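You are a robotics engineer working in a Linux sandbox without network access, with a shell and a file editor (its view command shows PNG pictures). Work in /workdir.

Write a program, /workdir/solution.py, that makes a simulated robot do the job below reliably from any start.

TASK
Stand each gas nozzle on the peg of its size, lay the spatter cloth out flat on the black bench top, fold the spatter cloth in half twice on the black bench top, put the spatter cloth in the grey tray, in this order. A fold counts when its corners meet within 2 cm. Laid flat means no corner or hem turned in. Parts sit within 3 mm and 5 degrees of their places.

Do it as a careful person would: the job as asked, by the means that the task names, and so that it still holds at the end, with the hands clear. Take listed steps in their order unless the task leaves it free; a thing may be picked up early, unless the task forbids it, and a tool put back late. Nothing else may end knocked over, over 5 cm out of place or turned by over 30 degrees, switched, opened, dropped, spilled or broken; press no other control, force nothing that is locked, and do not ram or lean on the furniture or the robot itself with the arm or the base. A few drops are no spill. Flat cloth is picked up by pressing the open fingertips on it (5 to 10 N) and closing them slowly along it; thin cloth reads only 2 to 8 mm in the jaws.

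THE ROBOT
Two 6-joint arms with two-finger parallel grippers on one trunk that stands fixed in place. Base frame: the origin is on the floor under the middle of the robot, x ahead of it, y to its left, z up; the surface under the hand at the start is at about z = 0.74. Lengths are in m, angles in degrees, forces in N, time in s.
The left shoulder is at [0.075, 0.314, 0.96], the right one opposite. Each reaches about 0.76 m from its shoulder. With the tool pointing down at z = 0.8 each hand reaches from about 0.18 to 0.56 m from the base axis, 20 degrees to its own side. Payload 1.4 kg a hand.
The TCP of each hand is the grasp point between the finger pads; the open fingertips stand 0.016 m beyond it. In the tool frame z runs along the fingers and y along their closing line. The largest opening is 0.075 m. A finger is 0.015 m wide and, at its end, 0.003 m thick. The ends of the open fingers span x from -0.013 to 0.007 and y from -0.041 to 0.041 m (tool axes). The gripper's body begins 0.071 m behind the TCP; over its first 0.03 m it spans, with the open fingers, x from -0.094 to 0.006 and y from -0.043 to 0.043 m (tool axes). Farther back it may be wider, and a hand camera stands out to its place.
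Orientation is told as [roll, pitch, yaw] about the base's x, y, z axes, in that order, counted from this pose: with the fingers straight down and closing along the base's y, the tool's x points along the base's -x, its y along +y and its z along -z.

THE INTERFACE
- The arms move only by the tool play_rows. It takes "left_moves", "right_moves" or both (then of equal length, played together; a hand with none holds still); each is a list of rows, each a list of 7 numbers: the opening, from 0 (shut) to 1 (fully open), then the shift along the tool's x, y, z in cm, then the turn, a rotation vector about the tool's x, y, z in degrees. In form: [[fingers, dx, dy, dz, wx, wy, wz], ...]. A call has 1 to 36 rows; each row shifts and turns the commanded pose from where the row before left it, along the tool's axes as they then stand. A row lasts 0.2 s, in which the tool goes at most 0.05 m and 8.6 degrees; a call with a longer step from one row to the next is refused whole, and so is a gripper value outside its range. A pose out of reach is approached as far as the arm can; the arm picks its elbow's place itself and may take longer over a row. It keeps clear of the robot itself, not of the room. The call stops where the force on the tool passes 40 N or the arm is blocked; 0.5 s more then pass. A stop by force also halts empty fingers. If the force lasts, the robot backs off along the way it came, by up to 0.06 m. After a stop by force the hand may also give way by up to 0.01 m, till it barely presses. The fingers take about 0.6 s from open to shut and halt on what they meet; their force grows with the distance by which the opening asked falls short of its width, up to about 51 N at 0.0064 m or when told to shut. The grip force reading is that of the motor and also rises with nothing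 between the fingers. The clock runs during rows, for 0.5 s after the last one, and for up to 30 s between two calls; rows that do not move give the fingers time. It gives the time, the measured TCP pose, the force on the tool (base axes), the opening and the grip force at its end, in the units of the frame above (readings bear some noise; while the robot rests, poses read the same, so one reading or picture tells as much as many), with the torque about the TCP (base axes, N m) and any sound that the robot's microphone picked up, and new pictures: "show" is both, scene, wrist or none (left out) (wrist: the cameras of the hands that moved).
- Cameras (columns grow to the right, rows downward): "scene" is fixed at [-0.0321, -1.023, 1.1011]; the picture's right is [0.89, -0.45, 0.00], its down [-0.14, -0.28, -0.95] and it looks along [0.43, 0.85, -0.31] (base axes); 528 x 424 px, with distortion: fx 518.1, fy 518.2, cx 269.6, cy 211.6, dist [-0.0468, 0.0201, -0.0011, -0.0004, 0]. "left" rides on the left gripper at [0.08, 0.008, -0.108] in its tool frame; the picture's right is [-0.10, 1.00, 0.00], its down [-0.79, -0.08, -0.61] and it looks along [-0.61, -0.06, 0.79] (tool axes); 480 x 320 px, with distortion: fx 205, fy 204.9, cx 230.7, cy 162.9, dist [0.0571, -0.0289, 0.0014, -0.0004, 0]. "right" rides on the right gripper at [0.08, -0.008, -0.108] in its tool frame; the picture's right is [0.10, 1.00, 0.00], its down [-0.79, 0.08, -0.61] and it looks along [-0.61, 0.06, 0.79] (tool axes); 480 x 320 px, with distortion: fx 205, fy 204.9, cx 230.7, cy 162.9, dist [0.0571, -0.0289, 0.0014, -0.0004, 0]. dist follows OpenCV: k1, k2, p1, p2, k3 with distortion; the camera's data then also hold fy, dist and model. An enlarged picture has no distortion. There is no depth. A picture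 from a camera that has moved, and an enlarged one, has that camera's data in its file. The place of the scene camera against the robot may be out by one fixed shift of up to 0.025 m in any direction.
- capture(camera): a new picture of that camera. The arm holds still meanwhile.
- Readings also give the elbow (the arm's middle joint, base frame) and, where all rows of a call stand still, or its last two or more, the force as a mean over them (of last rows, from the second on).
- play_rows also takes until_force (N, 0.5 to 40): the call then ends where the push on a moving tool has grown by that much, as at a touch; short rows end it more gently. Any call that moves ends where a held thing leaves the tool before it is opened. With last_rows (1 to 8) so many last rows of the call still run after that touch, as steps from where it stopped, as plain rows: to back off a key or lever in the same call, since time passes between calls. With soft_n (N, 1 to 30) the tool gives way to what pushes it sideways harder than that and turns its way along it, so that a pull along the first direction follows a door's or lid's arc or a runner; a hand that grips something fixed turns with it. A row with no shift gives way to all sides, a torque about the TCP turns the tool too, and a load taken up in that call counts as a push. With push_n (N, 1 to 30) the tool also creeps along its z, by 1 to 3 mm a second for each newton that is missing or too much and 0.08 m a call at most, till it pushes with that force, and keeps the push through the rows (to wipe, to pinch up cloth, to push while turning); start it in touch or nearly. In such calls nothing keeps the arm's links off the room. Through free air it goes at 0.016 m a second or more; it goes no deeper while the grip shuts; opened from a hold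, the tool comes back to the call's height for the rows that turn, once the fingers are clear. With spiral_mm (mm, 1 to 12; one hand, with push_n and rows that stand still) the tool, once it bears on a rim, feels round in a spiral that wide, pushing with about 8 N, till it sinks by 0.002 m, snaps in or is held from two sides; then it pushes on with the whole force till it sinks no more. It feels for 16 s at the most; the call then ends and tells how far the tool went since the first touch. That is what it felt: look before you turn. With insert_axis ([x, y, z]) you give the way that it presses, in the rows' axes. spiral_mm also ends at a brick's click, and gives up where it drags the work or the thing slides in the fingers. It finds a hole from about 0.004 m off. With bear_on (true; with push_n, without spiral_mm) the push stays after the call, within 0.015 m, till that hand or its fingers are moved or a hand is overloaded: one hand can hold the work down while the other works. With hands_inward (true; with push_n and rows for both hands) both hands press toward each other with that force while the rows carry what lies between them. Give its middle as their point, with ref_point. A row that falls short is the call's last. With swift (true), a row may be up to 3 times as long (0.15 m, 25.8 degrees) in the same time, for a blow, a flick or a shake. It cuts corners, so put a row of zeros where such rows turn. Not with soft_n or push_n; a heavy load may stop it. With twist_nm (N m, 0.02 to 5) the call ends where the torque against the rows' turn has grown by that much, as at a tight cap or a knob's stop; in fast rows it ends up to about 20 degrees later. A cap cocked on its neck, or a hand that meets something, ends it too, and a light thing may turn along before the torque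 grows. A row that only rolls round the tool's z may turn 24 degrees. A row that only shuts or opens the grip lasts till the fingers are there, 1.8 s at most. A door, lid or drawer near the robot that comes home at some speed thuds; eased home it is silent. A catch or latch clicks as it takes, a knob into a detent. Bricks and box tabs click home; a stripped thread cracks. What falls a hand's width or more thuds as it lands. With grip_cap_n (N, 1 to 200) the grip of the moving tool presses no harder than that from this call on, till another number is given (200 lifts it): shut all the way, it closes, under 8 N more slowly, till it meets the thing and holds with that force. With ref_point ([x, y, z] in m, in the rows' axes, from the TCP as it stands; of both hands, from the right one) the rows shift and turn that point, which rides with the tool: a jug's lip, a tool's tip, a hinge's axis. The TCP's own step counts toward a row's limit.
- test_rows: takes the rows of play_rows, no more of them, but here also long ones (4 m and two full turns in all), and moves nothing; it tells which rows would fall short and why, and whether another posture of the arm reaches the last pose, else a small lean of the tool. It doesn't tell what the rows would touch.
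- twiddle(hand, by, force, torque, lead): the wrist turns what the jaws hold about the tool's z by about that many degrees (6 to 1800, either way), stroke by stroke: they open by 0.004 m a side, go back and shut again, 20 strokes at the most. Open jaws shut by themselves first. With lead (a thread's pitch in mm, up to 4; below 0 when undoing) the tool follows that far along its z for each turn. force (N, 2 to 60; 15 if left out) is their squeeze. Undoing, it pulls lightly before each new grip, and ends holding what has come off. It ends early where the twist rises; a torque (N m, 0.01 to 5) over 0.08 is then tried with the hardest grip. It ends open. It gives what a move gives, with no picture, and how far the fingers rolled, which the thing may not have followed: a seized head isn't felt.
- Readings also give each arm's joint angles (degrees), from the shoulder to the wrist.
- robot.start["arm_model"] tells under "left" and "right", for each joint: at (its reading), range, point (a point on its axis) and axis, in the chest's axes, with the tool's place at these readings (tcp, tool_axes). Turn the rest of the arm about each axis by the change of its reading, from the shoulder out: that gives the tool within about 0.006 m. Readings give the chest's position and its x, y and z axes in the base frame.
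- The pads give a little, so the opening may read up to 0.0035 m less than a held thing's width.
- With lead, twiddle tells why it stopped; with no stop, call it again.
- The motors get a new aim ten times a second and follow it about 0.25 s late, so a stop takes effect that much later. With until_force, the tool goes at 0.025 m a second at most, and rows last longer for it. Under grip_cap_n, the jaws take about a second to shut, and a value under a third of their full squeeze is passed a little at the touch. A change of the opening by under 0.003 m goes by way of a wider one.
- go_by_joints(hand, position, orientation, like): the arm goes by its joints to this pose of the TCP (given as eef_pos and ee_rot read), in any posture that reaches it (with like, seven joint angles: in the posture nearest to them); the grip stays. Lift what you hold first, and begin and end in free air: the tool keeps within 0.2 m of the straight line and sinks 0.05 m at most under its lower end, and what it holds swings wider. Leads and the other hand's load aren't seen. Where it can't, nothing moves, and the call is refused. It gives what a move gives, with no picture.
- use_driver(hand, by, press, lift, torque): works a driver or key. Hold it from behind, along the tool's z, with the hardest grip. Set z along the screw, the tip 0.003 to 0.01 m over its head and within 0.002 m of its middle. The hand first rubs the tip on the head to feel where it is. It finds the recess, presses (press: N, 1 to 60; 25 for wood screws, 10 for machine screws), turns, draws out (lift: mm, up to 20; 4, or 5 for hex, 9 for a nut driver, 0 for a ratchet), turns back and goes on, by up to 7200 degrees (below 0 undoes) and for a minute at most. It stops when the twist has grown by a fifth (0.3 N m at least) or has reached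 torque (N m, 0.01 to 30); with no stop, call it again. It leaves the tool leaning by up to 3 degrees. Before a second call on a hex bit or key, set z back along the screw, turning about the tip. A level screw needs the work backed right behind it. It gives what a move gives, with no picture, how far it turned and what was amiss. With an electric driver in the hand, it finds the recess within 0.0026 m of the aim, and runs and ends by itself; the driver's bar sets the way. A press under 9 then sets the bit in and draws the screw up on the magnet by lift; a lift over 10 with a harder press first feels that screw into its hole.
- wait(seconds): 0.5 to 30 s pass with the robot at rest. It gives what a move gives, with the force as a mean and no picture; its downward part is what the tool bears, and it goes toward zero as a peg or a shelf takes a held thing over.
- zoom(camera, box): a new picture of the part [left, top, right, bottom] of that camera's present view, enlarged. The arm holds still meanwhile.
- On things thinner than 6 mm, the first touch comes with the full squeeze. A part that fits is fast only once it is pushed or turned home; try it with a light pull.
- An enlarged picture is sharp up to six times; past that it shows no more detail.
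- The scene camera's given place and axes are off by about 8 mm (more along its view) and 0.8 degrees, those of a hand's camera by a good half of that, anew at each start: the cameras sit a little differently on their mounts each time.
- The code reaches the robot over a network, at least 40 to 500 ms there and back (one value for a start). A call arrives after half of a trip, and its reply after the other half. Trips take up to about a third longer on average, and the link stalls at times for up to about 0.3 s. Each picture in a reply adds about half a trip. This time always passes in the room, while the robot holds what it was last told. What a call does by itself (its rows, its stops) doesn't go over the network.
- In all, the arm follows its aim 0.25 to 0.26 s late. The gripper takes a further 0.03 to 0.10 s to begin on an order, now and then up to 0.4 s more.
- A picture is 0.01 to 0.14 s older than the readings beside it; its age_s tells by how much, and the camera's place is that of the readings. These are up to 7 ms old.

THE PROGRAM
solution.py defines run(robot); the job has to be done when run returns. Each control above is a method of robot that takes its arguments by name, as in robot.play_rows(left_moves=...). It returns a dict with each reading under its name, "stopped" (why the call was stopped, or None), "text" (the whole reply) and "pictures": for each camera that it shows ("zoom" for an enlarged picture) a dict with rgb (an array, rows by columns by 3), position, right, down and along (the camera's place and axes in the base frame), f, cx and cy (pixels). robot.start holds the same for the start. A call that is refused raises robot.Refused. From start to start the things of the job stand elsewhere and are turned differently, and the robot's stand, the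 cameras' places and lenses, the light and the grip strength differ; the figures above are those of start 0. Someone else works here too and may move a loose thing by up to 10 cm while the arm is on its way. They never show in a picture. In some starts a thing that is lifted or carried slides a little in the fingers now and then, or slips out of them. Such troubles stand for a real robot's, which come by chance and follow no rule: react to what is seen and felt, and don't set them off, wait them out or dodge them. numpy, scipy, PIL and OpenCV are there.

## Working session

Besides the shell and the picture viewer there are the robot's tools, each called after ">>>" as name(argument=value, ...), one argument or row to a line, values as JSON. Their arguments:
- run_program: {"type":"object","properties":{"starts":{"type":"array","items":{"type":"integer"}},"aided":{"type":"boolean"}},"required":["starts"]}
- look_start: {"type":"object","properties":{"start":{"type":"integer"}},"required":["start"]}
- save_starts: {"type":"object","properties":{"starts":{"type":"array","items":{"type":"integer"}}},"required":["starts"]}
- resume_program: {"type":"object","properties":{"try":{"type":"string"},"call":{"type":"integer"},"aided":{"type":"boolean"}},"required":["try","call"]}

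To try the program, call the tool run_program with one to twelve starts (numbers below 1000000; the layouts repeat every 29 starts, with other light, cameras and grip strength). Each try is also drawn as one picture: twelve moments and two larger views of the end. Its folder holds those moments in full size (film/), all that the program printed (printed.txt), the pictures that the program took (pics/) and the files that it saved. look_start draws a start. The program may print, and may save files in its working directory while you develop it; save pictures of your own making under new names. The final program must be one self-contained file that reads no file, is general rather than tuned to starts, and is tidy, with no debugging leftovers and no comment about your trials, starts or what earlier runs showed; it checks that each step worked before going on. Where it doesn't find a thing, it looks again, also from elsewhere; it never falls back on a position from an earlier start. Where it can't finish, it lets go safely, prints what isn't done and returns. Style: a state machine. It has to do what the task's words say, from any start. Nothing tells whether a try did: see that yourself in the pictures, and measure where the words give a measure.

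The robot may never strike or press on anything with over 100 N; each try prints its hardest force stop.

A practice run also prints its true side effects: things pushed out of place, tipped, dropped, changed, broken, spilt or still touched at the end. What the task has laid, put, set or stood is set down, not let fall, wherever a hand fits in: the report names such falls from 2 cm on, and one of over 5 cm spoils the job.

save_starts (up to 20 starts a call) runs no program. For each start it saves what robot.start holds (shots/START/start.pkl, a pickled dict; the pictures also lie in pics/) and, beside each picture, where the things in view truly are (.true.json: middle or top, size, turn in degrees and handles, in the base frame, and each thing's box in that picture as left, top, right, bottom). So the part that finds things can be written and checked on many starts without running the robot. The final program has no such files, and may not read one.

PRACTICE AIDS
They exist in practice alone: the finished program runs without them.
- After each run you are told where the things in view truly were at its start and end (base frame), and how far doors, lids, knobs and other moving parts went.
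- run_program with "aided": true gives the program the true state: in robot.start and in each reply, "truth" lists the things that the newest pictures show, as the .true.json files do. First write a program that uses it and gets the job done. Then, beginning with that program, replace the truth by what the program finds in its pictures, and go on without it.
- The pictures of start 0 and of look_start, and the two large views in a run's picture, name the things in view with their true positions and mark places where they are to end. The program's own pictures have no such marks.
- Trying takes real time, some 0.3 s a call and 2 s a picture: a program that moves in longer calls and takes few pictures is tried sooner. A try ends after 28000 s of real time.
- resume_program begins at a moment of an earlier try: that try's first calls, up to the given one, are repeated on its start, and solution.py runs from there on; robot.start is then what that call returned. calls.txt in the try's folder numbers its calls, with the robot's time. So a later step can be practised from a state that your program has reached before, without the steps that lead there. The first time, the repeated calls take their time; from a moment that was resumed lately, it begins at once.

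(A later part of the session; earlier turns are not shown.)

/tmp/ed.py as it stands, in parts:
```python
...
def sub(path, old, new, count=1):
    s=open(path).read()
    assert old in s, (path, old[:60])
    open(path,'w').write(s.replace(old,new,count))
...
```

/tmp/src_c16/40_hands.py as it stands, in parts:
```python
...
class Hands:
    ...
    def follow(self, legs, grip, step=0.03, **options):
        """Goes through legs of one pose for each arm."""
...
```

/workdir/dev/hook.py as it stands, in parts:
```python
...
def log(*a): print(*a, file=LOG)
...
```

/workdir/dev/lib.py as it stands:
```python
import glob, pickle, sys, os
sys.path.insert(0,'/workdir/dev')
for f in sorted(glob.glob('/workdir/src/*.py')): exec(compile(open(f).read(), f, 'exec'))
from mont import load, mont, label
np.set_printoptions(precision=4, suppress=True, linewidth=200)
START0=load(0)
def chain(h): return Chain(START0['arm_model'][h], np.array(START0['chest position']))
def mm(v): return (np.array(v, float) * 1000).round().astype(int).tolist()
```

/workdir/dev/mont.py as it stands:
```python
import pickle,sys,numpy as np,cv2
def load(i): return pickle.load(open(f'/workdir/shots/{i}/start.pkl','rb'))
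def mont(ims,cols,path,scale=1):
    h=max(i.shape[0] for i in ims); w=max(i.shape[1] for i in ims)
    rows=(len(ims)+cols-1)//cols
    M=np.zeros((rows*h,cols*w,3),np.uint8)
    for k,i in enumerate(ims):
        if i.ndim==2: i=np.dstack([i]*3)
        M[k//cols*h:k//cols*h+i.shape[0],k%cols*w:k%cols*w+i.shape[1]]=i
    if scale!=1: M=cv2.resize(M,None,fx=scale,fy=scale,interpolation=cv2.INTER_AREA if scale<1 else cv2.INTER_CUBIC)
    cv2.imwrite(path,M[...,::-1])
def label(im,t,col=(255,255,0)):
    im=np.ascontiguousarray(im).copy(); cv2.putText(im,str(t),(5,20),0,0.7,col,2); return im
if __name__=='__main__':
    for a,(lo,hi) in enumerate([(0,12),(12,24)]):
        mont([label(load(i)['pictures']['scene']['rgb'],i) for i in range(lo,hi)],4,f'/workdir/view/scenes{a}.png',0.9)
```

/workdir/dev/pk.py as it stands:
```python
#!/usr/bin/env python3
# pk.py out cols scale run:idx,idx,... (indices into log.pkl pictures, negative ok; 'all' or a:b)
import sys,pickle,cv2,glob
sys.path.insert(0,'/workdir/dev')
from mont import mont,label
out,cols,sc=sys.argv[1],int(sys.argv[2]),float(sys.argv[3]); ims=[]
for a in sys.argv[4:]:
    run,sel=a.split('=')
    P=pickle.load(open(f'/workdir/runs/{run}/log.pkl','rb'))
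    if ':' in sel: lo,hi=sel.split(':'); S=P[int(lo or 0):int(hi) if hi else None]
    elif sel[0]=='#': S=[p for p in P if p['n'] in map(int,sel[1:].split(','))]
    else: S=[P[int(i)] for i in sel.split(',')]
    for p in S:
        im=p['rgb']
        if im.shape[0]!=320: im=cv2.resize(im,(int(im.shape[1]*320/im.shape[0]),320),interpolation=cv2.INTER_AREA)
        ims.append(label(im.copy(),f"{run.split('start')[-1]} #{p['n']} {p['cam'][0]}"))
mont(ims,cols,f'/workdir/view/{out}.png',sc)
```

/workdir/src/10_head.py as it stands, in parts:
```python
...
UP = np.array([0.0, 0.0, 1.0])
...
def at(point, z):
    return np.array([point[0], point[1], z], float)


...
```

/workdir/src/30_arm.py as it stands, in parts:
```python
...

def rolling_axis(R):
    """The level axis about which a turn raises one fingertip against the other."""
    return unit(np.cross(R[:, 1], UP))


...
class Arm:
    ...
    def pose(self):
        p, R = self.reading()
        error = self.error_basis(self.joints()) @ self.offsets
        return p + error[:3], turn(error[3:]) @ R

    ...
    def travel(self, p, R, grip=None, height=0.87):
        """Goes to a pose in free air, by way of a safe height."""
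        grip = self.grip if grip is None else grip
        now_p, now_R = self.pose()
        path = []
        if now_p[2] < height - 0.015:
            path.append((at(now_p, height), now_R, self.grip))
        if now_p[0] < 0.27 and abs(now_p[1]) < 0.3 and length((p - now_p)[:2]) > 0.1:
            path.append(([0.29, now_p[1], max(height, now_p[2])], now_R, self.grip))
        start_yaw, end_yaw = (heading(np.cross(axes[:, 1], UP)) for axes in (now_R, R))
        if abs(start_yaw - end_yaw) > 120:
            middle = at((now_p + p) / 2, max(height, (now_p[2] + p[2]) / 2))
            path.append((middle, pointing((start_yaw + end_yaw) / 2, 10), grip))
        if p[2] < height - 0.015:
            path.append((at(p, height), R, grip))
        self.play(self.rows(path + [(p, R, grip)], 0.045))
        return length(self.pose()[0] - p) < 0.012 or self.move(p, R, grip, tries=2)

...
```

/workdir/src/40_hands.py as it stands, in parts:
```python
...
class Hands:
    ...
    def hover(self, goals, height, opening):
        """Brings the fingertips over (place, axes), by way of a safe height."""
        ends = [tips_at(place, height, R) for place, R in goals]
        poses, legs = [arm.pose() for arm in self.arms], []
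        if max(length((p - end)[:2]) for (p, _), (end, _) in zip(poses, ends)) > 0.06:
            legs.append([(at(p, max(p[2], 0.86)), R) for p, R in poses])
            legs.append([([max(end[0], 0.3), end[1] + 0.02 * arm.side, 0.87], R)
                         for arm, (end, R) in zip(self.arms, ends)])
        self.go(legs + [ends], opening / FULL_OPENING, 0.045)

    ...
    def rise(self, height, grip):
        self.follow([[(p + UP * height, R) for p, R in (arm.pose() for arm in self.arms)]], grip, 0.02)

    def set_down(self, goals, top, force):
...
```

```bash
cd /workdir; python dev/pk.py a 4 0.9 '086_start21=#14,22,24,27,40,56' '086_start14=#14,22,24,27,28,29,30,31,32,33'; sed -n 10,36p runs/086_start14/calls.txt | tr '\n' ';'; sed -n 13,56p runs/086_start21/log.txt | cut -c1-170
```

```text
10 14.8 s play_rows;11 17.4 s play_rows;12 17.7 s zoom;13 19.8 s play_rows;14 21.0 s play_rows;15 22.0 s play_rows;16 25.3 s play_rows;17 29.3 s play_rows;18 30.7 s play_rows;19 31.0 s capture;20 33.0 s play_rows;21 33.3 s capture;22 35.7 s play_rows;23 37.9 s play_rows;24 40.9 s play_rows;25 41.2 s zoom;26 44.2 s play_rows;27 44.5 s zoom;28 47.4 s play_rows;29 47.8 s zoom;30 50.5 s play_rows;31 53.1 s play_rows;32 54.8 s play_rows;33 57.4 s play_rows;34 59.3 s play_rows;35 59.6 s capture;36 60.1 s capture;   corners [[477, 116, 744], [351, -58, 741], [393, 73, 742], [729, 320, 752]]
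#12 t=15.3 play_rows {'right_moves': 9} | r [0.3398, -0.1457, 0.8971] [0.5, 0.1, 1.9] F[-2.6, -0.7, -0.1] w0.0448 0.1
#13 t=17.8 play_rows {'left_moves': 7} | l [0.4918, 0.1103, 0.8389] [2.5, -0.4, -51.1] F[-4.5, 2.7, 0.9] w0.0448 0.1
#14 t=17.8 zoom {'camera': 'left', 'box': [75, 36, 321, 201]}
#15 t=20.2 play_rows {'left_moves': 2} | l [0.4875, 0.1349, 0.7884] [1.6, 1.4, -45.9] F[4.2, -2.1, -1.3] w0.0448 0.0
#16 t=21.3 play_rows {'left_moves': 1} | l [0.4942, 0.1358, 0.7768] [2.3, -0.7, -45.1] F[3.8, -1.9, 0.1] w0.0448 0.0
#17 t=22.2 play_rows {'left_moves': 1} | l [0.4917, 0.1376, 0.7731] [2.3, -0.4, -45.1] F[4.2, -1.8, -1.9] w0.0448 0.0
#18 t=25.3 play_rows {'left_moves': 12} | l [0.493, 0.135, 0.7599] [1.8, -0.6, -45.2] F[0.0, -0.2, 4.4] w0.0448 0.0
#19 t=26.6 play_rows {'left_moves': 3} | l [0.493, 0.1351, 0.7589] [1.8, -0.6, -45.2] F[-0.8, 0.4, 9.1] w0.0448 0.1
#20 t=34.7 play_rows {'left_moves': 12} | l [0.4937, 0.1361, 0.7587] [2.0, -0.4, -45.1] F[-1.4, 0.7, 7.7] w0.0027 21.8
#21 t=36.1 play_rows {'left_moves': 3} | l [0.4937, 0.1366, 0.7608] [2.1, -0.4, -45.1] F[-0.7, 0.2, 2.9] w0.0027 22.0
#21 pinch [('l', 2.7)]
   tips off [[1, 0, 1]]
#22 t=36.1 capture {'camera': 'right'}
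#23 t=38.2 play_rows {'left_moves': 5} | l [0.5122, 0.158, 0.81] [2.3, -0.8, -45.0] F[-2.2, 1.2, -0.9] w0.0027 22.3
#24 t=38.2 capture {'camera': 'right'}
#25 t=40.7 play_rows {'left_moves': 7} | l [0.4577, 0.2518, 0.8708] [1.9, -0.1, -23.0] F[4.2, -0.7, 0.7] w0.0027 21.8
#26 t=42.4 play_rows {'right_moves': 5} | r [0.3599, -0.0424, 0.8317] [0.1, 0.9, -3.9] F[-2.5, -3.0, 0.0] w0.0448 0.1
#27 t=42.4 zoom {'camera': 'right', 'box': [0, 0, 415, 276]}
#28 t=44.1 play_rows {'right_moves': 3} | r [0.3763, 0.0097, 0.7969] [1.2, -0.4, 13.2] F[-1.3, -2.6, 0.5] w0.0448 0.0
#29 t=45.2 play_rows {'right_moves': 2} | r [0.3754, 0.0098, 0.772] [1.2, 0.0, 14.0] F[-1.1, -1.5, 1.1] w0.0448 0.1
#30 t=46.0 play_rows {'right_moves': 1} | r [0.3738, 0.0081, 0.7681] [1.0, 0.5, 14.1] F[0.1, 0.2, 0.7] w0.0448 0.0
#31 t=49.1 play_rows {'right_moves': 12} | r [0.3728, 0.0066, 0.7597] [0.6, 0.3, 14.0] F[-0.3, 0.0, 11.2] w0.0448 0.0
#32 t=50.5 play_rows {'right_moves': 3} | r [0.3729, 0.0069, 0.76] [0.2, 0.5, 13.9] F[1.5, 1.5, 9.6] w0.0448 0.1
#33 t=51.8 play_rows {'right_moves': 3} | r [0.3729, 0.007, 0.7598] [-0.2, 0.4, 14.0] F[-2.0, -0.1, 6.6] w0.0448 0.1
#34 t=53.1 play_rows {'right_moves': 3} | r [0.3727, 0.0071, 0.7597] [-0.9, 0.3, 14.1] F[-1.1, -1.1, 6.9] w0.0448 0.1
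#35 t=57.0 play_rows {'right_moves': 12} | r [0.3729, 0.0045, 0.7599] [-1.7, 0.7, 14.1] F[-0.9, -0.9, 7.4] w0.0 45.4
#36 t=58.4 play_rows {'right_moves': 3} | r [0.3733, 0.0045, 0.7612] [-1.3, 0.9, 14.0] F[1.5, 0.5, 2.0] w0.0 45.5
#36 pinch [('r', 0.0)]
   tips off [[0, -3, 6]]
#37 t=60.5 play_rows {'right_moves': 5} | r [0.3727, 0.007, 0.7605] [-0.9, 0.7, 14.1] F[0.5, 1.0, 1.3] w0.0448 0.2
#38 t=61.8 play_rows {'right_moves': 3} | r [0.3689, 0.0027, 0.7914] [-1.3, 1.6, 14.0] F[0.9, 0.0, -1.1] w0.0448 0.1
#39 t=62.7 play_rows {'right_moves': 1} | r [0.3729, 0.0072, 0.8323] [1.0, 0.1, 13.9] F[-0.5, 0.4, 0.2] w0.0448 0.2
#40 t=62.7 zoom {'camera': 'right', 'box': [0, 0, 414, 276]}
#41 t=64.2 play_rows {'right_moves': 2} | r [0.3764, 0.0007, 0.8096] [0.2, -1.0, 19.7] F[-0.4, 1.1, 0.7] w0.0448 0.1
#42 t=65.6 play_rows {'right_moves': 3} | r [0.37, -0.0078, 0.764] [-1.0, 0.7, 20.5] F[-2.9, -2.3, 1.2] w0.0448 0.1
#43 t=66.5 play_rows {'right_moves': 1} | r [0.3719, -0.0058, 0.7671] [-1.0, 0.7, 20.5] F[-2.9, -3.0, 0.1] w0.0448 0.0
#44 t=69.6 play_rows {'right_moves': 12} | r [0.3739, -0.0049, 0.7589] [-0.7, -0.1, 20.1] F[-1.1, -0.7, 10.1] w0.0448 0.0
#45 t=73.4 play_rows {'right_moves': 12} | r [0.3746, -0.0054, 0.7592] [-0.9, 0.0, 20.0] F[-1.2, -0.6, 12.1] w0.0034 58.7
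#46 t=74.7 play_rows {'right_moves': 3} | r [0.3738, -0.006, 0.7613] [-0.9, 0.2, 20.0] F[0.2, -0.2, 2.5] w0.0023 58.4
#46 pinch [('r', 2.3)]
   tips off [[1, 0, 6]]
#47 t=76.4 play_rows {'right_moves': 5} | r [0.3721, -0.007, 0.8448] [-1.4, 1.4, 20.2] F[-0.5, -0.2, -1.8] w0.0023 59.2
#48 t=78.1 play_rows {'left_moves': 5, 'right_moves': 5} | l [0.4197, 0.2517, 0.961] [-0.5, -7.5, -0.1] F[1.3, -3.3, -0.2] w0.0027 22.1 | r [0.4173, -0.0654, 0.9572] [3.5
```

View /workdir/view/a.png

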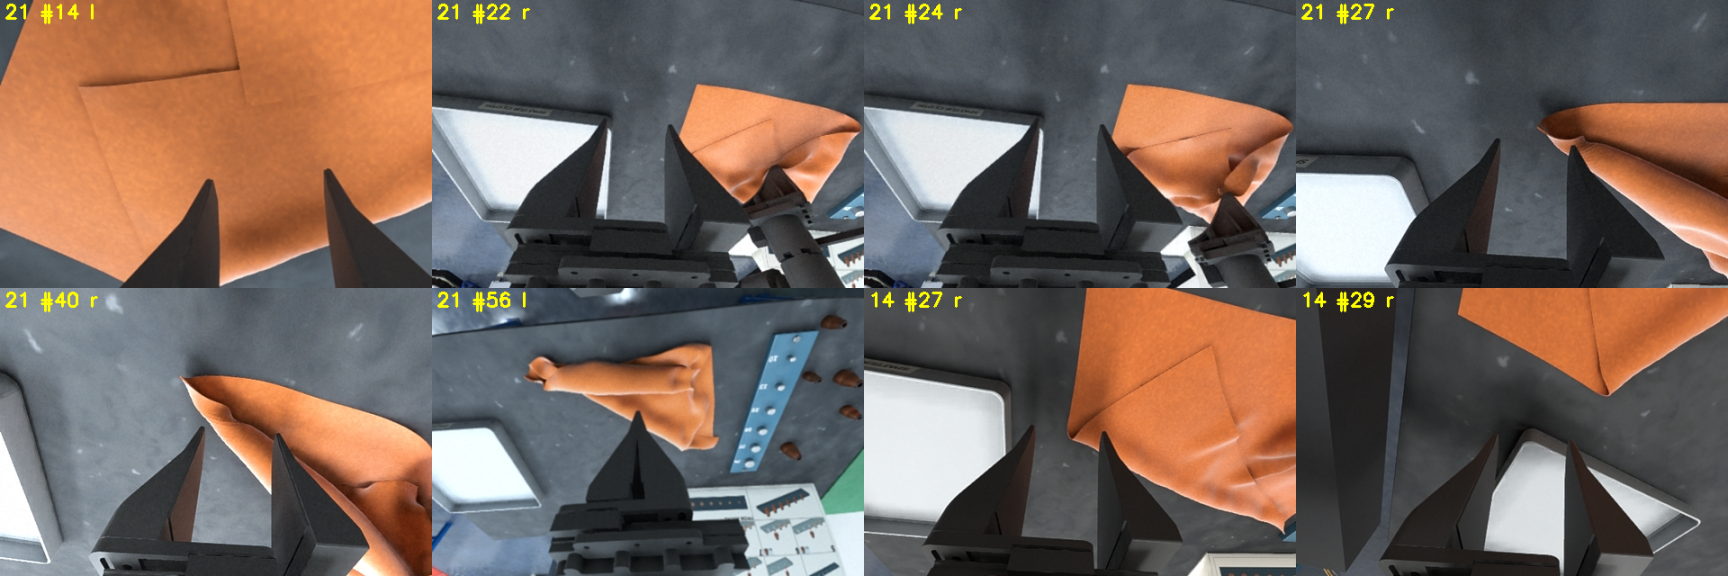

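```bash
cd /workdir; cat dev/top.py; cat dev/hook.py | head -80; cat dev/ylib.py | head -120
```

```text
# top.py out cols run=#n,n ... : rectified views with true corners
import sys; exec(open('/workdir/dev/lib.py').read())
import re
class Fake:
    def __init__(s, P): s.P = P; s.start = dict(START0, **P[0]['state']); s.start['arm_model'] = START0['arm_model']
def rig(run):
    P = pickle.load(open(f'/workdir/runs/{run}/log.pkl', 'rb')); k = int(run.split('start')[-1])
    cal = glob.glob(f'/workdir/runs/{run}/cal.pkl') or sorted(glob.glob(f'/workdir/runs/*_start{k}/cal.pkl'))
    cal = pickle.load(open(cal[-1], 'rb')); link = Link(Fake(P)); arms = {}
    for h, off, sh in (('left', cal[0], cal[1]), ('right', cal[2], cal[3])):
        p = next(p for p in P if p['cam'] == h and p['box'] is None); link.reading = p['state']; link.picture = lambda *a, p=p: p
        arms[h] = Arm(link, h); arms[h].offsets, arms[h].shift = off, sh
    def view(p):
        link.reading = p['state']; link.picture = lambda *a: p
        return arms[p['cam']].look()
    return P, view, arms, Strip(*cal[4])
def truth(P, n):
    for p in sorted(P, key=lambda p: abs(p['n'] - n + .1)):
        for t in p['truth'] or []:
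            if 'own_corners' in t: return np.array(t['own_corners'])
if __name__ == '__main__':
    ims = []
    for a in sys.argv[3:]:
        run, sel = a.split('='); P, view, _, _ = rig(run)
        for p in P:
            if p['n'] in map(int, sel[1:].split(',')) and p['cam'] != 'scene':
                v = view(p); K = truth(P, p['n']); y0 = round(K[1, 1] - .23, 2)
                g = Grid((.26, y0), (.68, y0 + .3), .001); im, seen = v.from_above(v.rgb, g, .745); im = im.copy(); im[~seen] //= 4
                for x in np.arange(.3, .68, .05): im[int(g.cell([[x, 0]])[0][0]), ::4] = 255
                for i, q in enumerate(K): cv2.circle(im, tuple(g.cell(q[None, :2])[0][::-1].round().astype(int).tolist()), 3, [(255,0,0),(0,255,0),(0,255,255),(255,0,255)][i], -1)
                ims.append(label(np.ascontiguousarray(im[::-1, ::-1]), f"{run.split('start')[-1]} #{p['n']} {p['cam'][0]}"))
    mont(ims, int(sys.argv[2]), f'/workdir/view/{sys.argv[1]}.png', 1)


# ================================================================ dev hook
import pickle, time, sys, traceback, os
np.set_printoptions(precision=4, suppress=True, linewidth=200)
LOG = open('log.txt', 'w', buffering=1)
T0 = time.time()
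MODEL = None
def log(*a): print(*a, file=LOG)
def both(*a): log(*a); print(*a, flush=True)
class Spy:
    def __init__(s, robot):
        s.robot, s.Refused = robot, robot.Refused
        s.start = dict(robot.start); s.n = 0; s.pics = []; s.last = s.start
        s.truth = {}; s.note(s.start)
        if 'arm_model' not in s.start:
            s.start['arm_model'] = MODEL
    def note(s, r):
        for t in r.get('truth') or []:
            s.truth[t['name'] + (' floor' if t['name'] == 'grey tray' and 'top' in t else '')] = t
    def thing(s, n):
        for k, t in s.truth.items():
            if k.startswith(n): return t
    def __getattr__(s, name):
        f = getattr(s.robot, name)
        def call(**kw):
            r = f(**kw); s.n += 1; s.note(r)
            if 'time_s' in r: s.last = r
            opt = {k: (len(v) if k.endswith('moves') else v) for k, v in kw.items()}
            txt = ''
            if name in ('play_rows', 'wait', 'go_by_joints'):
                for h in ('left', 'right'):
                    if h + '_moves' in kw or name == 'wait' or kw.get('hand') == h:
                        txt += f" | {h[0]} {r[h+'_eef_pos']} {r[h+'_ee_rot']} F{r[h+'_ft_force']} w{r[h+'_gripper_width']} {r[h+'_finger_force']}"
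                x = {k: v for k, v in r.items() if not k.startswith(('left_', 'right_', 'chest', 'time_s', 'text', 'truth', 'pictures')) and v and 'joints allow' not in k}
                if x: txt += f' {x}'
            log(f"#{s.n} t={s.last.get('time_s')} {name} {opt}{txt}")
            for cam, p in (r.get('pictures') or {}).items():
                s.pics.append(dict(p, n=s.n, cam=kw.get('camera', cam), box=kw.get('box'), truth=r.get('truth'),
                                   state={k: v for k, v in s.last.items() if k not in ('pictures', 'text', 'arm_model', 'truth')}))
            return r
        return call
    def save(s):
        pickle.dump(s.pics, open('log.pkl', 'wb'))
def draw_strip(view, strip, name):
    im = cv2.resize(view.rgb, None, fx=2, fy=2, interpolation=cv2.INTER_CUBIC)
    for body in [PLATE_BODY] + PEG_HEADS:
        pts, _ = outline(view, body, view.R.T @ strip.R, view.R.T @ (strip.p - view.p), 4)
        if len(pts):
            for u in view.pixels(pts @ strip.R.T + strip.p): cv2.circle(im, tuple(int(a) for a in np.clip(u * 2 + .5, -9, 9999)), 1, (255, 0, 255), -1)
    im[cv2.resize(view.hidden, None, fx=2, fy=2) > 0] //= 2
    cv2.imwrite(name, im[..., ::-1])

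import glob, re
def mm(v): return (np.array(v, float) * 1000).round().astype(int).tolist()
def m1(v): return (np.array(v, float) * 1000).round(1).tolist()
def wrap(cls, name, after=None, before=None):
    f = getattr(cls, name)
    def g(self, *a, **k):
        if before: before(self, *a, **k)
        r = f(self, *a, **k)
        if after: after(self, r, *a, **k)
        return r
    g.__name__ = name; setattr(cls, name, g)
class Y:
    def __init__(s, robot):
        s.spy = Spy(robot)
        s.k = int(re.findall(r'start(\d+)', os.getcwd())[-1])
    def calibrate(s):
        old = sorted(glob.glob(f'/workdir/runs/*_start{s.k}/cal.pkl'))
        if old:
            s.L.offsets, s.L.shift, s.R.offsets, s.R.shift, pose = pickle.load(open(old[-1], 'rb')); s.strip = Strip(*pose)
        else:
            v = Survey(s.L, s.R); v.make(); s.strip = v.strip
            pickle.dump((s.L.offsets, s.L.shift, s.R.offsets, s.R.shift, s.strip.pose), open('cal.pkl', 'wb'))
        s.room = Room(s.strip)
    def cloth(s, tag='', say=both):
        s.link.picture('scene'); c = s.spy.thing('spatter'); k = np.array(c['own_corners'])
        d = lambda i, j: mm(k[i, :2] - k[j, :2])
        if tag.startswith('f1'): t = f'gaps {d(0,3)} {d(1,2)}'
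        elif tag.startswith('f2'): t = f'max {max(mm([length(a-b) for a in k for b in k]))} 0-1 {d(0,1)} 3-2 {d(3,2)} 0-3 {d(0,3)} 1-2 {d(1,2)}'
        else: t = f'sides {mm([length(k[i] - k[i-3]) for i in range(4)])} c0 {mm(k[0]-[0,0,.74])}'
        say(f'#{s.spy.n}', tag, t, c['lies_open'], mm(c['top_z'] - .74)); log('   corners', mm(k))
        return k
def run(robot):
    global y
    y = Y(robot)
    try: go(y)
    except Trouble as t: both(f'#{y.spy.n} TROUBLE', t); log(traceback.format_exc())
    except Exception: both(traceback.format_exc()[-900:])
    y.spy.save(); both('real', round(time.time() - T0))
def pinch_note(h, r, goals, *a, **k):
    both(f'#{y.spy.n} pinch', [(arm.name[0], m1(arm.width)) for arm in h.arms])
    log('   tips off', [mm(arm.tips() - at(g[0], BENCH)) for arm, g in zip(h.arms, goals)])
wrap(Hands, 'pinch', pinch_note)
```

```bash
cd /workdir; cat > /tmp/t7.py <<'EOF'
import glob,pickle,numpy as np,re,sys
out=[]
for run in sorted(glob.glob('/workdir/runs/0[678]*_start*')):
    try: P=pickle.load(open(run+'/log.pkl','rb'))
    except Exception: continue
    def K(p):
        for t in p['truth'] or []:
            if 'own_corners' in t: return np.array(t['own_corners'])
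    K0=None
    for i,p in enumerate(P[:-1]):
        q=P[i+1]
        if K0 is None: K0=K(p)
        if p['cam']=='right' and q['cam']=='right' and p['box'] is None and q['box'] is None and q['n']==p['n']+2 and p['state']['left_gripper_width']<.012 and p['state']['left_eef_pos'][2]<.775 and q['state']['left_eef_pos'][2]>.79 and p['state']['right_eef_pos'][2]>.87:
            a,b=K(p),K(q)
            if a is None or b is None: continue
            nxt=[K(r) for r in P[i+2:i+4] if K(r) is not None]
            d=lambda a,b:(np.linalg.norm((a-b)[:,:2],axis=1)*1000).round().astype(int).tolist()
            print(run.split('/')[-1],p['n'],'w',round(p['state']['left_gripper_width']*1000,1),'pinch',d(K0,a),'tug',d(a,b),'aside',d(K0,nxt[0]) if nxt else None)
            out.append((run.split('/')[-1],p['n']))
pickle.dump(out,open('/tmp/tugs.pkl','wb'))
EOF
python /tmp/t7.py | awk '{print}' | sed 's/, /,/g' | tail -150
```

```text
081_start1 25 w 1.4 pinch [15,2,4,6] tug [36,0,0,0] aside [136,2,3,30]
081_start10 20 w 2.0 pinch [18,3,3,11] tug [38,0,0,1] aside [129,3,4,31]
081_start13 18 w 2.0 pinch [14,1,3,5] tug [28,0,0,1] aside [124,1,2,21]
081_start14 18 w 1.9 pinch [19,3,6,7] tug [37,1,1,4] aside [127,2,4,36]
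081_start16 18 w 2.0 pinch [19,0,1,6] tug [39,0,0,1] aside [131,0,0,27]
081_start17 17 w 2.3 pinch [18,8,8,16] tug [36,1,4,1] aside [126,7,4,35]
081_start2 18 w 2.5 pinch [19,0,1,8] tug [29,0,0,0] aside [125,1,1,42]
081_start21 18 w 2.7 pinch [16,4,9,11] tug [25,2,50,0] aside [117,23,152,60]
081_start3 18 w 1.9 pinch [17,3,3,12] tug [36,0,0,1] aside [124,3,4,85]
081_start5 19 w 2.3 pinch [16,10,6,13] tug [34,1,1,1] aside [121,9,5,39]
081_start6 18 w 2.6 pinch [15,2,4,9] tug [26,1,1,4] aside [130,1,3,34]
082_start1 19 w 2.5 pinch [16,1,3,8] tug [30,0,0,1] aside [130,1,2,30]
082_start10 21 w 1.6 pinch [17,2,3,9] tug [45,1,0,4] aside [121,2,2,32]
082_start13 22 w 2.3 pinch [18,2,4,3] tug [38,0,1,1] aside [125,1,3,9]
082_start14 19 w 2.0 pinch [17,3,6,8] tug [35,0,0,2] aside [127,2,5,34]
082_start17 18 w 1.9 pinch [16,11,13,11] tug [34,1,2,2] aside [123,10,11,35]
082_start2 18 w 1.9 pinch [15,1,5,9] tug [34,0,1,2] aside [130,1,3,41]
082_start21 30 w 4.9 pinch [13,12,14,9] tug [27,45,49,9] aside [14,54,46,16]
082_start21 46 w 4.0 pinch [44,63,56,32] tug [31,43,48,4] aside [35,99,90,36]
082_start21 67 w 3.0 pinch [32,105,99,75] tug [8,0,0,15] aside [99,120,126,186]
082_start21 147 w 1.9 pinch [178,54,118,416] tug [30,8,17,6] aside [88,134,120,420]
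082_start26 23 w 2.5 pinch [18,3,4,15] tug [32,0,1,0] aside [124,3,3,38]
082_start3 19 w 1.3 pinch [16,3,2,9] tug [47,0,0,2] aside [139,3,1,42]
082_start5 20 w 2.3 pinch [29,3,4,12] tug [30,0,0,1] aside [132,3,3,75]
082_start6 23 w 2.0 pinch [13,2,3,12] tug [33,0,0,1] aside [126,1,3,68]
084_start0 26 w 2.7 pinch [19,11,14,15] tug [24,40,30,14] aside [16,47,31,21]
084_start0 44 w 4.3 pinch [47,62,52,26] tug [29,38,38,16] aside [46,100,86,32]
084_start0 59 w 3.5 pinch [50,83,81,33] tug [23,41,34,3] aside [54,96,103,36]
084_start0 122 w 1.9 pinch [225,120,173,368] tug [30,9,2,18] aside [201,124,170,188]
084_start10 21 w 2.0 pinch [18,11,15,16] tug [38,3,11,1] aside [130,8,5,35]
084_start13 22 w 1.9 pinch [20,2,4,6] tug [40,0,0,3] aside [131,1,3,15]
084_start14 19 w 2.3 pinch [18,3,5,9] tug [44,1,0,4] aside [123,2,4,34]
084_start17 18 w 2.3 pinch [15,7,10,11] tug [40,1,2,2] aside [130,7,8,31]
084_start26 24 w 2.5 pinch [21,2,3,6] tug [34,0,0,1] aside [125,2,2,44]
084_start3 19 w 1.9 pinch [15,4,6,10] tug [37,0,1,1] aside [125,2,5,86]
085_start10 21 w 2.3 pinch [19,3,4,11] tug [36,1,2,1] aside [124,1,4,49]
085_start17 18 w 2.6 pinch [16,8,10,12] tug [32,1,2,2] aside [128,7,8,47]
086_start1 20 w 6.5 pinch [12,2,6,10] tug [35,0,1,1] aside [123,2,4,31]
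086_start10 21 w 2.0 pinch [16,3,4,11] tug [37,0,0,3] aside [126,3,4,48]
086_start13 22 w 1.9 pinch [14,3,6,1] tug [41,1,1,0] aside [122,1,4,25]
086_start14 19 w 2.0 pinch [19,3,6,8] tug [36,1,0,3] aside [125,3,5,39]
086_start16 19 w 2.6 pinch [17,2,5,9] tug [30,0,1,2] aside [122,2,4,55]
086_start17 18 w 1.7 pinch [16,8,12,9] tug [29,1,4,1] aside [133,7,8,25]
086_start2 18 w 2.7 pinch [16,2,5,8] tug [31,0,1,2] aside [129,2,4,39]
086_start21 22 w 2.7 pinch [17,3,6,9] tug [24,1,56,0] aside [124,28,158,36]
086_start26 22 w 2.3 pinch [19,9,14,17] tug [30,4,5,2] aside [124,5,9,37]
086_start5 24 w 2.7 pinch [20,2,2,16] tug [32,0,1,1] aside [124,2,1,29]
086_start6 19 w 2.0 pinch [16,1,3,7] tug [33,0,0,2] aside [131,1,2,30]
```

```bash
cd /workdir; cat > /tmp/t8.py <<'EOF'
import glob,json,numpy as np
for k in range(29):
    fs=glob.glob(f'/workdir/shots/{k}/pics/*scene*.true.json')+glob.glob(f'/workdir/shots/{k}/*scene*.true.json')
    if not fs: print(k,'none'); continue
    T=json.load(open(fs[0])); T=T if isinstance(T,list) else T.get('things',T)
    c=[t for t in T if 'own_corners' in t][0]; K=np.array(c['own_corners'])[:,:2]
    u=(K[3]-K[2]); u/=np.linalg.norm(u); n=np.array([-u[1],u[0]])
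    l=[t for t in T if 'leaflet' in t['name']]; b=[t for t in T if 'bench' in t['name']]
    print(k,'c0 along/over c2 hem',np.round([(K[0]-K[2])@u*1000,(K[0]-K[2])@n*1000]),'c1',K[1].round(3),'c3',K[3].round(3), [(t.get('middle'),t.get('turn',t.get('turned'))) for t in l], b[0].get('top') if b else None)
EOF
python /tmp/t8.py
```

```text
0 c0 along/over c2 hem [ 94. -16.] c1 [ 0.379 -0.282] c3 [0.694 0.148] [] [0.6, -0.03, 0.74]
1 c0 along/over c2 hem [ 94. -16.] c1 [ 0.306 -0.185] c3 [0.591 0.266] [] [0.55, 0.02, 0.74]
2 c0 along/over c2 hem [ 94. -16.] c1 [ 0.294 -0.241] c3 [0.571 0.214] [] [0.55, -0.03, 0.74]
3 c0 along/over c2 hem [ 95. -16.] c1 [ 0.394 -0.148] c3 [0.662 0.312] [] [0.6, 0.07, 0.74]
4 c0 along/over c2 hem [ 95. -16.] c1 [ 0.203 -0.169] c3 [0.514 0.265] [] [0.5, 0.02, 0.74]
5 c0 along/over c2 hem [ 94. -16.] c1 [ 0.306 -0.252] c3 [0.654 0.153] [] [0.6, -0.03, 0.74]
6 c0 along/over c2 hem [ 94. -16.] c1 [ 0.279 -0.116] c3 [0.648 0.268] [] [0.6, 0.07, 0.74]
7 c0 along/over c2 hem [ 94. -13.] c1 [ 0.269 -0.274] c3 [0.598 0.147] [] [0.5, -0.08, 0.74]
8 c0 along/over c2 hem [ 94. -16.] c1 [ 0.284 -0.142] c3 [0.656 0.24 ] [] [0.6, 0.07, 0.74]
9 c0 along/over c2 hem [ 94. -16.] c1 [ 0.34  -0.159] c3 [0.659 0.268] [] [0.6, 0.02, 0.74]
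10 c0 along/over c2 hem [ 94. -16.] c1 [ 0.267 -0.236] c3 [0.649 0.135] [] [0.6, -0.03, 0.74]
11 c0 along/over c2 hem [ 94. -16.] c1 [ 0.336 -0.285] c3 [0.708 0.097] [] [0.6, -0.08, 0.74]
12 c0 along/over c2 hem [ 94. -16.] c1 [ 0.383 -0.316] c3 [0.653 0.145] [] [0.6, -0.08, 0.74]
13 c0 along/over c2 hem [ 96. -14.] c1 [ 0.33  -0.095] c3 [0.706 0.284] [] [0.6, 0.12, 0.74]
14 c0 along/over c2 hem [ 95. -16.] c1 [ 0.187 -0.177] c3 [0.541 0.222] [] [0.5, 0.02, 0.74]
15 c0 along/over c2 hem [ 95. -18.] c1 [ 0.214 -0.27 ] c3 [0.515 0.175] [(None, None)] [0.5, -0.03, 0.74]
16 c0 along/over c2 hem [ 94. -18.] c1 [ 0.323 -0.178] c3 [0.614 0.269] [] [0.6, 0.02, 0.74]
17 c0 along/over c2 hem [ 94. -16.] c1 [ 0.246 -0.255] c3 [0.602 0.142] [] [0.55, -0.08, 0.74]
18 c0 along/over c2 hem [ 94. -17.] c1 [ 0.289 -0.205] c3 [0.668 0.17 ] [] [0.55, -0.03, 0.74]
19 c0 along/over c2 hem [ 95. -13.] c1 [ 0.265 -0.169] c3 [0.668 0.178] [] [0.55, 0.02, 0.74]
20 c0 along/over c2 hem [ 93. -14.] c1 [ 0.271 -0.222] c3 [0.665 0.135] [(None, None)] [0.55, -0.03, 0.74]
21 c0 along/over c2 hem [ 93. -15.] c1 [ 0.351 -0.058] c3 [0.729 0.32 ] [] [0.6, 0.12, 0.74]
22 c0 along/over c2 hem [ 94. -16.] c1 [ 0.247 -0.192] c3 [0.601 0.207] [(None, None)] [0.5, 0.02, 0.74]
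23 c0 along/over c2 hem [ 94. -17.] c1 [ 0.308 -0.156] c3 [0.595 0.293] [] [0.6, 0.07, 0.74]
24 c0 along/over c2 hem [ 95. -17.] c1 [ 0.352 -0.252] c3 [0.686 0.163] [] [0.6, -0.03, 0.74]
25 c0 along/over c2 hem [ 94. -16.] c1 [ 0.208 -0.241] c3 [0.622 0.095] [] [0.55, -0.08, 0.74]
26 c0 along/over c2 hem [ 93. -15.] c1 [ 0.232 -0.305] c3 [0.587 0.092] [(None, None)] [0.5, -0.08, 0.74]
27 c0 along/over c2 hem [ 94. -15.] c1 [ 0.308 -0.349] c3 [0.619 0.085] [(None, None)] [0.55, -0.13, 0.74]
28 c0 along/over c2 hem [ 96. -20.] c1 [ 0.397 -0.228] c3 [0.623 0.258] [] [0.6, 0.02, 0.74]
```

```bash
cd /workdir; grep -n "^#7[0-9] \|^#8[0-9] " runs/086_start26/log.txt | cut -c1-330 | head -24; echo; grep -n "^#10[3-9] \|^#11[0-9] " runs/086_start17/log.txt | cut -c1-330 | head -18; python - <<'EOF'
import pickle
P=pickle.load(open('/workdir/runs/086_start26/log.pkl','rb'))
for p in P:
    if 70<p['n']<92: print(p['n'],p['state']['right_joint angles'],p['state']['right_eef_pos'])
s=pickle.load(open('/workdir/shots/0/start.pkl','rb'))
print(s['arm_model']['right']['range'])
EOF
```

```text
81:#70 t=151.3 play_rows {'left_moves': 1, 'right_moves': 1} | l [0.2307, 0.1222, 0.8227] [0.2, 4.5, -1.6] F[-1.0, 0.1, 0.1] w0.0 41.6 | r [0.2365, -0.239, 0.8199] [-0.8, 1.6, 3.6] F[-1.3, 0.8, -0.1] w0.0 38.2
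82:#71 t=152.9 play_rows {'left_moves': 4, 'right_moves': 4} | l [0.2275, 0.1239, 0.7726] [0.8, 5.3, -1.7] F[-0.5, 0.0, 1.8] w0.0 41.8 | r [0.2415, -0.2375, 0.7721] [-0.2, 1.2, 4.1] F[-0.2, 0.0, 0.9] w0.0 38.2
83:#72 t=154.2 play_rows {'left_moves': 1, 'right_moves': 1} | l [0.2267, 0.1246, 0.7707] [0.7, 5.5, -1.5] F[0.8, -1.2, 0.2] w0.0 41.8 | r [0.2374, -0.2388, 0.7693] [-0.4, 2.0, 3.9] F[0.1, -0.6, 0.5] w0.0 38.3
84:#73 t=156.4 play_rows {'left_moves': 7, 'right_moves': 7} | l [0.2273, 0.1258, 0.758] [0.6, 5.3, -1.3] F[-0.3, -1.0, 3.2] w0.0 41.9 | r [0.2385, -0.2399, 0.7573] [-0.4, 2.0, 3.6] F[0.7, -0.5, 3.5] w0.0 38.6
85:#74 t=157.7 play_rows {'left_moves': 2, 'right_moves': 2} | l [0.2232, 0.1356, 0.7576] [-0.3, 5.3, -1.1] F[0.9, -1.9, 4.8] w0.0 41.8 | r [0.234, -0.2504, 0.757] [0.5, 1.6, 3.8] F[1.7, 1.7, 4.5] w0.0 38.5
86:#75 t=158.9 play_rows {'left_moves': 2, 'right_moves': 2} | l [0.2155, 0.153, 0.7574] [0.4, 5.2, -1.3] F[0.3, -0.6, 0.3] w0.0 41.8 | r [0.2269, -0.2623, 0.7569] [1.2, 1.8, 3.8] F[2.2, 2.3, 6.6] w0.0 38.0
87:#76 t=160.4 play_rows {'left_moves': 3, 'right_moves': 3} | l [0.206, 0.1618, 0.7613] [2.2, 7.2, -1.1] F[-0.5, 0.2, -0.9] w0.0 42.0 | r [0.2195, -0.2712, 0.7605] [-0.9, 3.1, 3.6] F[0.4, 1.7, -1.1] w0.0 38.7
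88:#77 t=162.0 play_rows {'left_moves': 5, 'right_moves': 5} | l [0.2065, 0.1625, 0.8327] [2.0, 7.2, -1.3] F[1.1, -1.7, -1.4] w0.0 41.5 | r [0.2152, -0.2717, 0.8183] [-1.1, 3.8, 3.9] F[0.7, -0.5, -1.3] w0.0 38.0 {'right hand out of reach, approached as far as the arm can': "row 4 (row 4: the arm would meet the robot's body; shor
89:#78 t=163.1 play_rows {'right_moves': 10} | r [0.2153, -0.2718, 0.8183] [-1.1, 3.8, 3.8] F[0.0, 0.2, -1.6] w0.0 38.0 {'right hand out of reach, approached as far as the arm can': "row 1 (row 1: the arm would meet the robot's body; short by 0.041 m and 0.0 degrees)"}
90:#79 t=164.2 play_rows {'right_moves': 7} | r [0.2156, -0.2722, 0.8193] [-1.5, 3.6, 3.9] F[-1.2, -0.5, 0.0] w0.075 0.0 {'right hand out of reach, approached as far as the arm can': "row 1 (row 1: the arm would meet the robot's body; short by 0.037 m and 4.0 degrees)"}
91:#80 t=165.2 play_rows {'right_moves': 7} | r [0.2155, -0.272, 0.8194] [-1.5, 3.6, 4.0] F[-0.3, -0.1, -0.5] w0.075 0.2 {'right hand out of reach, approached as far as the arm can': "row 1 (row 1: the arm would meet the robot's body; short by 0.036 m and 4.0 degrees)"}
92:#81 t=168.1 play_rows {'left_moves': 9} | l [0.223, -0.0259, 0.9988] [-3.5, -1.8, -1.5] F[1.2, -0.9, -0.8] w0.0 41.3
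93:#82 t=168.1 capture {'camera': 'left'}
94:#83 t=170.3 play_rows {'left_moves': 3} | l [0.2203, -0.1152, 0.9939] [-8.9, -3.2, 13.7] F[-0.8, 3.1, -1.8] w0.0 41.1
95:#84 t=170.3 capture {'camera': 'left'}
96:#85 t=172.5 play_rows {'left_moves': 2} | l [0.2596, -0.0879, 0.9833] [-7.7, -3.3, 14.0] F[2.1, -2.4, 0.5] w0.0 41.9
97:#86 t=172.5 capture {'camera': 'left'}
98:#87 t=174.5 play_rows {'left_moves': 1} | l [0.2586, -0.0884, 0.9928] [-8.8, -3.3, 13.8] F[1.6, -2.2, 1.5] w0.0 41.8
99:#88 t=174.5 capture {'camera': 'left'}
100:#89 t=174.5 capture {'camera': 'scene'}
101:#89 flat sides [428, 313, 430, 352] c0 [189, 126, 1] 0.99 16
103:#89 n L[-12,-37,-10,2] s[408,353,422,356]b72 2.5/2.3

118:#103 t=180.4 play_rows {'left_moves': 5} | l [0.3872, -0.0287, 0.8397] [-2.2, -28.5, -89.5] F[0.0, -0.1, -1.2] w0.0 40.4
119:#104 t=181.5 play_rows {'right_moves': 11} | r [0.1835, -0.2837, 0.778] [-2.4, 7.0, -0.9] F[-0.9, -0.2, -0.3] w0.0 36.2 {'right hand out of reach, approached as far as the arm can': "row 1 (row 1: the arm would meet the robot's body; short by 0.04 m and 0.0 degrees)"}
120:#105 t=183.0 play_rows {'right_moves': 7} | r [0.185, -0.2847, 0.7782] [-2.7, 6.9, -0.7] F[0.9, 0.5, -0.9] w0.075 0.1 {'right hand out of reach, approached as far as the arm can': "row 1 (row 1: the arm would meet the robot's body; short by 0.04 m and 4.0 degrees)"}
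121:#106 t=184.0 play_rows {'right_moves': 7} | r [0.185, -0.2847, 0.7782] [-2.7, 6.9, -0.7] F[0.5, 0.7, -0.2] w0.075 0.1 {'right hand out of reach, approached as far as the arm can': "row 1 (row 1: the arm would meet the robot's body; short by 0.039 m and 4.0 degrees)"}
122:#107 t=187.7 play_rows {'left_moves': 14} | l [0.2456, -0.0349, 0.9946] [-4.1, -2.1, -0.5] F[0.7, -0.4, 0.2] w0.0 39.8
123:#108 t=187.7 capture {'camera': 'left'}
124:#109 t=189.9 play_rows {'left_moves': 3} | l [0.2621, -0.1043, 1.0035] [-11.5, -3.7, 14.6] F[-2.4, 3.8, -1.5] w0.0 40.1
125:#110 t=189.9 capture {'camera': 'left'}
126:#111 t=192.1 play_rows {'left_moves': 3} | l [0.3398, -0.1197, 0.9968] [-16.9, -12.6, 1.8] F[-3.5, 3.2, -1.6] w0.0 40.2
127:#112 t=192.1 capture {'camera': 'left'}
128:#113 t=194.4 play_rows {'left_moves': 3} | l [0.3464, -0.0922, 0.9856] [-12.8, -15.4, -14.1] F[0.9, -2.0, 1.3] w0.0 40.0
129:#114 t=194.4 capture {'camera': 'left'}
130:#115 t=194.4 capture {'camera': 'scene'}
131:#115 flat sides [404, 328, 433, 339] c0 [178, 106, -29] 0.93 11
133:#115 s101 L[-36,-24,-7,-13] s[362,331,443,333]b68
134:#116 t=196.5 play_rows {'left_moves': 10, 'right_moves': 10} | l [0.3465, -0.0924, 0.9855] [-12.9, -15.5, -14.0] F[0.2, -0.3, -0.5] w0.0455 0.1 | r [0.1854, -0.2853, 0.7784] [-2.6, 6.9, -0.7] F[-0.5, 0.2, 0.7] w0.045 0.1 {'right hand out of reach, approached as far as the arm can': "row 1 (row 1: the arm would meet the robot
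135:#117 t=197.7 play_rows {'left_moves': 6, 'right_moves': 6} | l [0.3232, -0.0674, 0.9601] [-11.3, -12.0, -11.8] F[-0.8, -0.5, -0.1] w0.0455 0.0 | r [0.1854, -0.2853, 0.7784] [-2.6, 6.9, -0.7] F[-1.0, 1.0, -0.1] w0.045 0.0 {'right hand out of reach, approached as far as the arm can': "row 1 (row 1: the arm would meet the robot
136:#118 t=198.8 play_rows {'left_moves': 5, 'right_moves': 5} | l [0.2995, -0.0413, 0.935] [-9.3, -8.5, -9.7] F[2.4, -3.3, 1.1] w0.0455 0.1 | r [0.1855, -0.2854, 0.7784] [-2.6, 6.9, -0.7] F[-0.6, 0.4, 0.3] w0.045 0.1 {'right hand out of reach, approached as far as the arm can': "row 1 (row 1: the arm would meet the robot's body
82 [9.7, 1.9, 0.0, 143.5, 38.3, 91.1, 5.7] [0.2156, -0.272, 0.8194]
84 [9.7, 1.9, 0.0, 143.4, 38.3, 91.1, 5.7] [0.2158, -0.2721, 0.8195]
86 [9.7, 1.9, 0.0, 143.4, 38.3, 91.1, 5.7] [0.2159, -0.2719, 0.8195]
88 [9.7, 1.9, 0.0, 143.4, 38.3, 91.1, 5.7] [0.216, -0.272, 0.8195]
89 [9.7, 1.9, 0.0, 143.4, 38.3, 91.1, 5.7] [0.216, -0.272, 0.8195]
[[-148.0, 173.0], [-88.0, 118.0], [0.0, 0.0], [2.0, 175.0], [-88.0, 88.0], [2.0, 178.0], [-118.0, 118.0]]
```

```bash
cd /workdir; grep -n "room" src/60_nozzles.py; cp -r src /tmp/src_c17; cat /tmp/ed.py; python - <<'EOF'
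exec(open('/tmp/ed.py').read())
A,H,C,J='src/30_arm.py','src/40_hands.py','src/70_cloth.py','src/90_job.py'
# rising near the shoulders
sub(A,'''def rolling_axis(R):''','''def raised(p, z):
    """The point raised to this height, and moved ahead if the camera would meet a shoulder."""
    return np.array([max(p[0], 0.26) if abs(p[1]) < 0.42 else p[0], p[1], z])


def rolling_axis(R):''')
sub(A,'''            path.append((at(now_p, height), now_R, self.grip))
''','''            path.append((raised(now_p, height), now_R, self.grip))
''')
sub(H,'''legs.append([(at(p, max(p[2], 0.86)), R) for p, R in poses])''','''legs.append([(raised(p, max(p[2], 0.86)), R) for p, R in poses])''')
sub(H,'''        self.follow([[(p + UP * height, R) for p, R in (arm.pose() for arm in self.arms)]], grip, 0.02)
''','''        poses = [arm.pose() for arm in self.arms]
        self.follow([[(p + UP * 0.025, R) for p, R in poses],
                     [(raised(p, p[2] + height), R) for p, R in poses]], grip, 0.02)
''')
EOF
grep -n "arm.tips()\[:2\] + \[out" src/70_cloth.py; sed -n 1,124p src/10_head.py | grep -n "STAND\|^[A-Z_, ]* =" 
```

```text
20:def nozzle_opening(size, room):
21:    return 2 * (nozzle_radius(size) + room)
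34:    def __init__(self, arm, strip, room):
35:        self.arm, self.strip, self.room = arm, strip, room
60:            self.room.add(view)
61:            self.clearance = self.room.clearances(low_things=False)
98:    def gap(self, size, p, R, room):
100:        body = gripper_points(nozzle_opening(size, room))
127:    def best_yaw(self, size, foot, tilt, room, liked):
132:            gap = self.gap(size, upright_grasp(size, foot, R), R, room)
153:        """The largest upright nozzle that can be taken freely, else the one with the most room."""
207:    def take(self, nozzle, grasp, room):
212:        arm.travel(p + way * self.HOVER, R, nozzle_opening(size, room) / FULL_OPENING, height=0.84)
import re
def sub(path, old, new, count=1):
    s=open(path).read()
    assert old in s, (path, old[:60])
    open(path,'w').write(s.replace(old,new,count))
def cut(path, start, end, new):
    s=open(path).read(); i=s.index(start); j=s.index(end,i)
    open(path,'w').write(s[:i]+new+s[j:])
304:            guess = Corner(arm.tips()[:2] + [out * beyond, 0.025 * arm.side],
17:BENCH = 0.74
18:FLOOR = BENCH - 0.0025  # the bench top for cameras set by the strip, which stands a little above it
19:STAND = (0.165, 0.85)  # the front edge of the robot's own table: x, z
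20:UP = np.array([0.0, 0.0, 1.0])
21:FULL_OPENING = 0.075
22:TIP = 0.016  # how far the fingertips stand beyond the TCP
24:PLATE = np.array([0.351, 0.0727, 0.011])  # length, width, thickness of the peg strip
25:PEG_HEIGHT = 0.015
26:SIZES = (10, 13, 16, 19, 22, 25)
27:PEG_X = {size: (i - 2.5) * 0.053 - 0.0028 for i, size in enumerate(SIZES)}
29:LONG, SHORT = 0.44, 0.35  # the sides of the cloth
30:TRAY_SIDE, TRAY_HEIGHT = 0.28, 0.035
```

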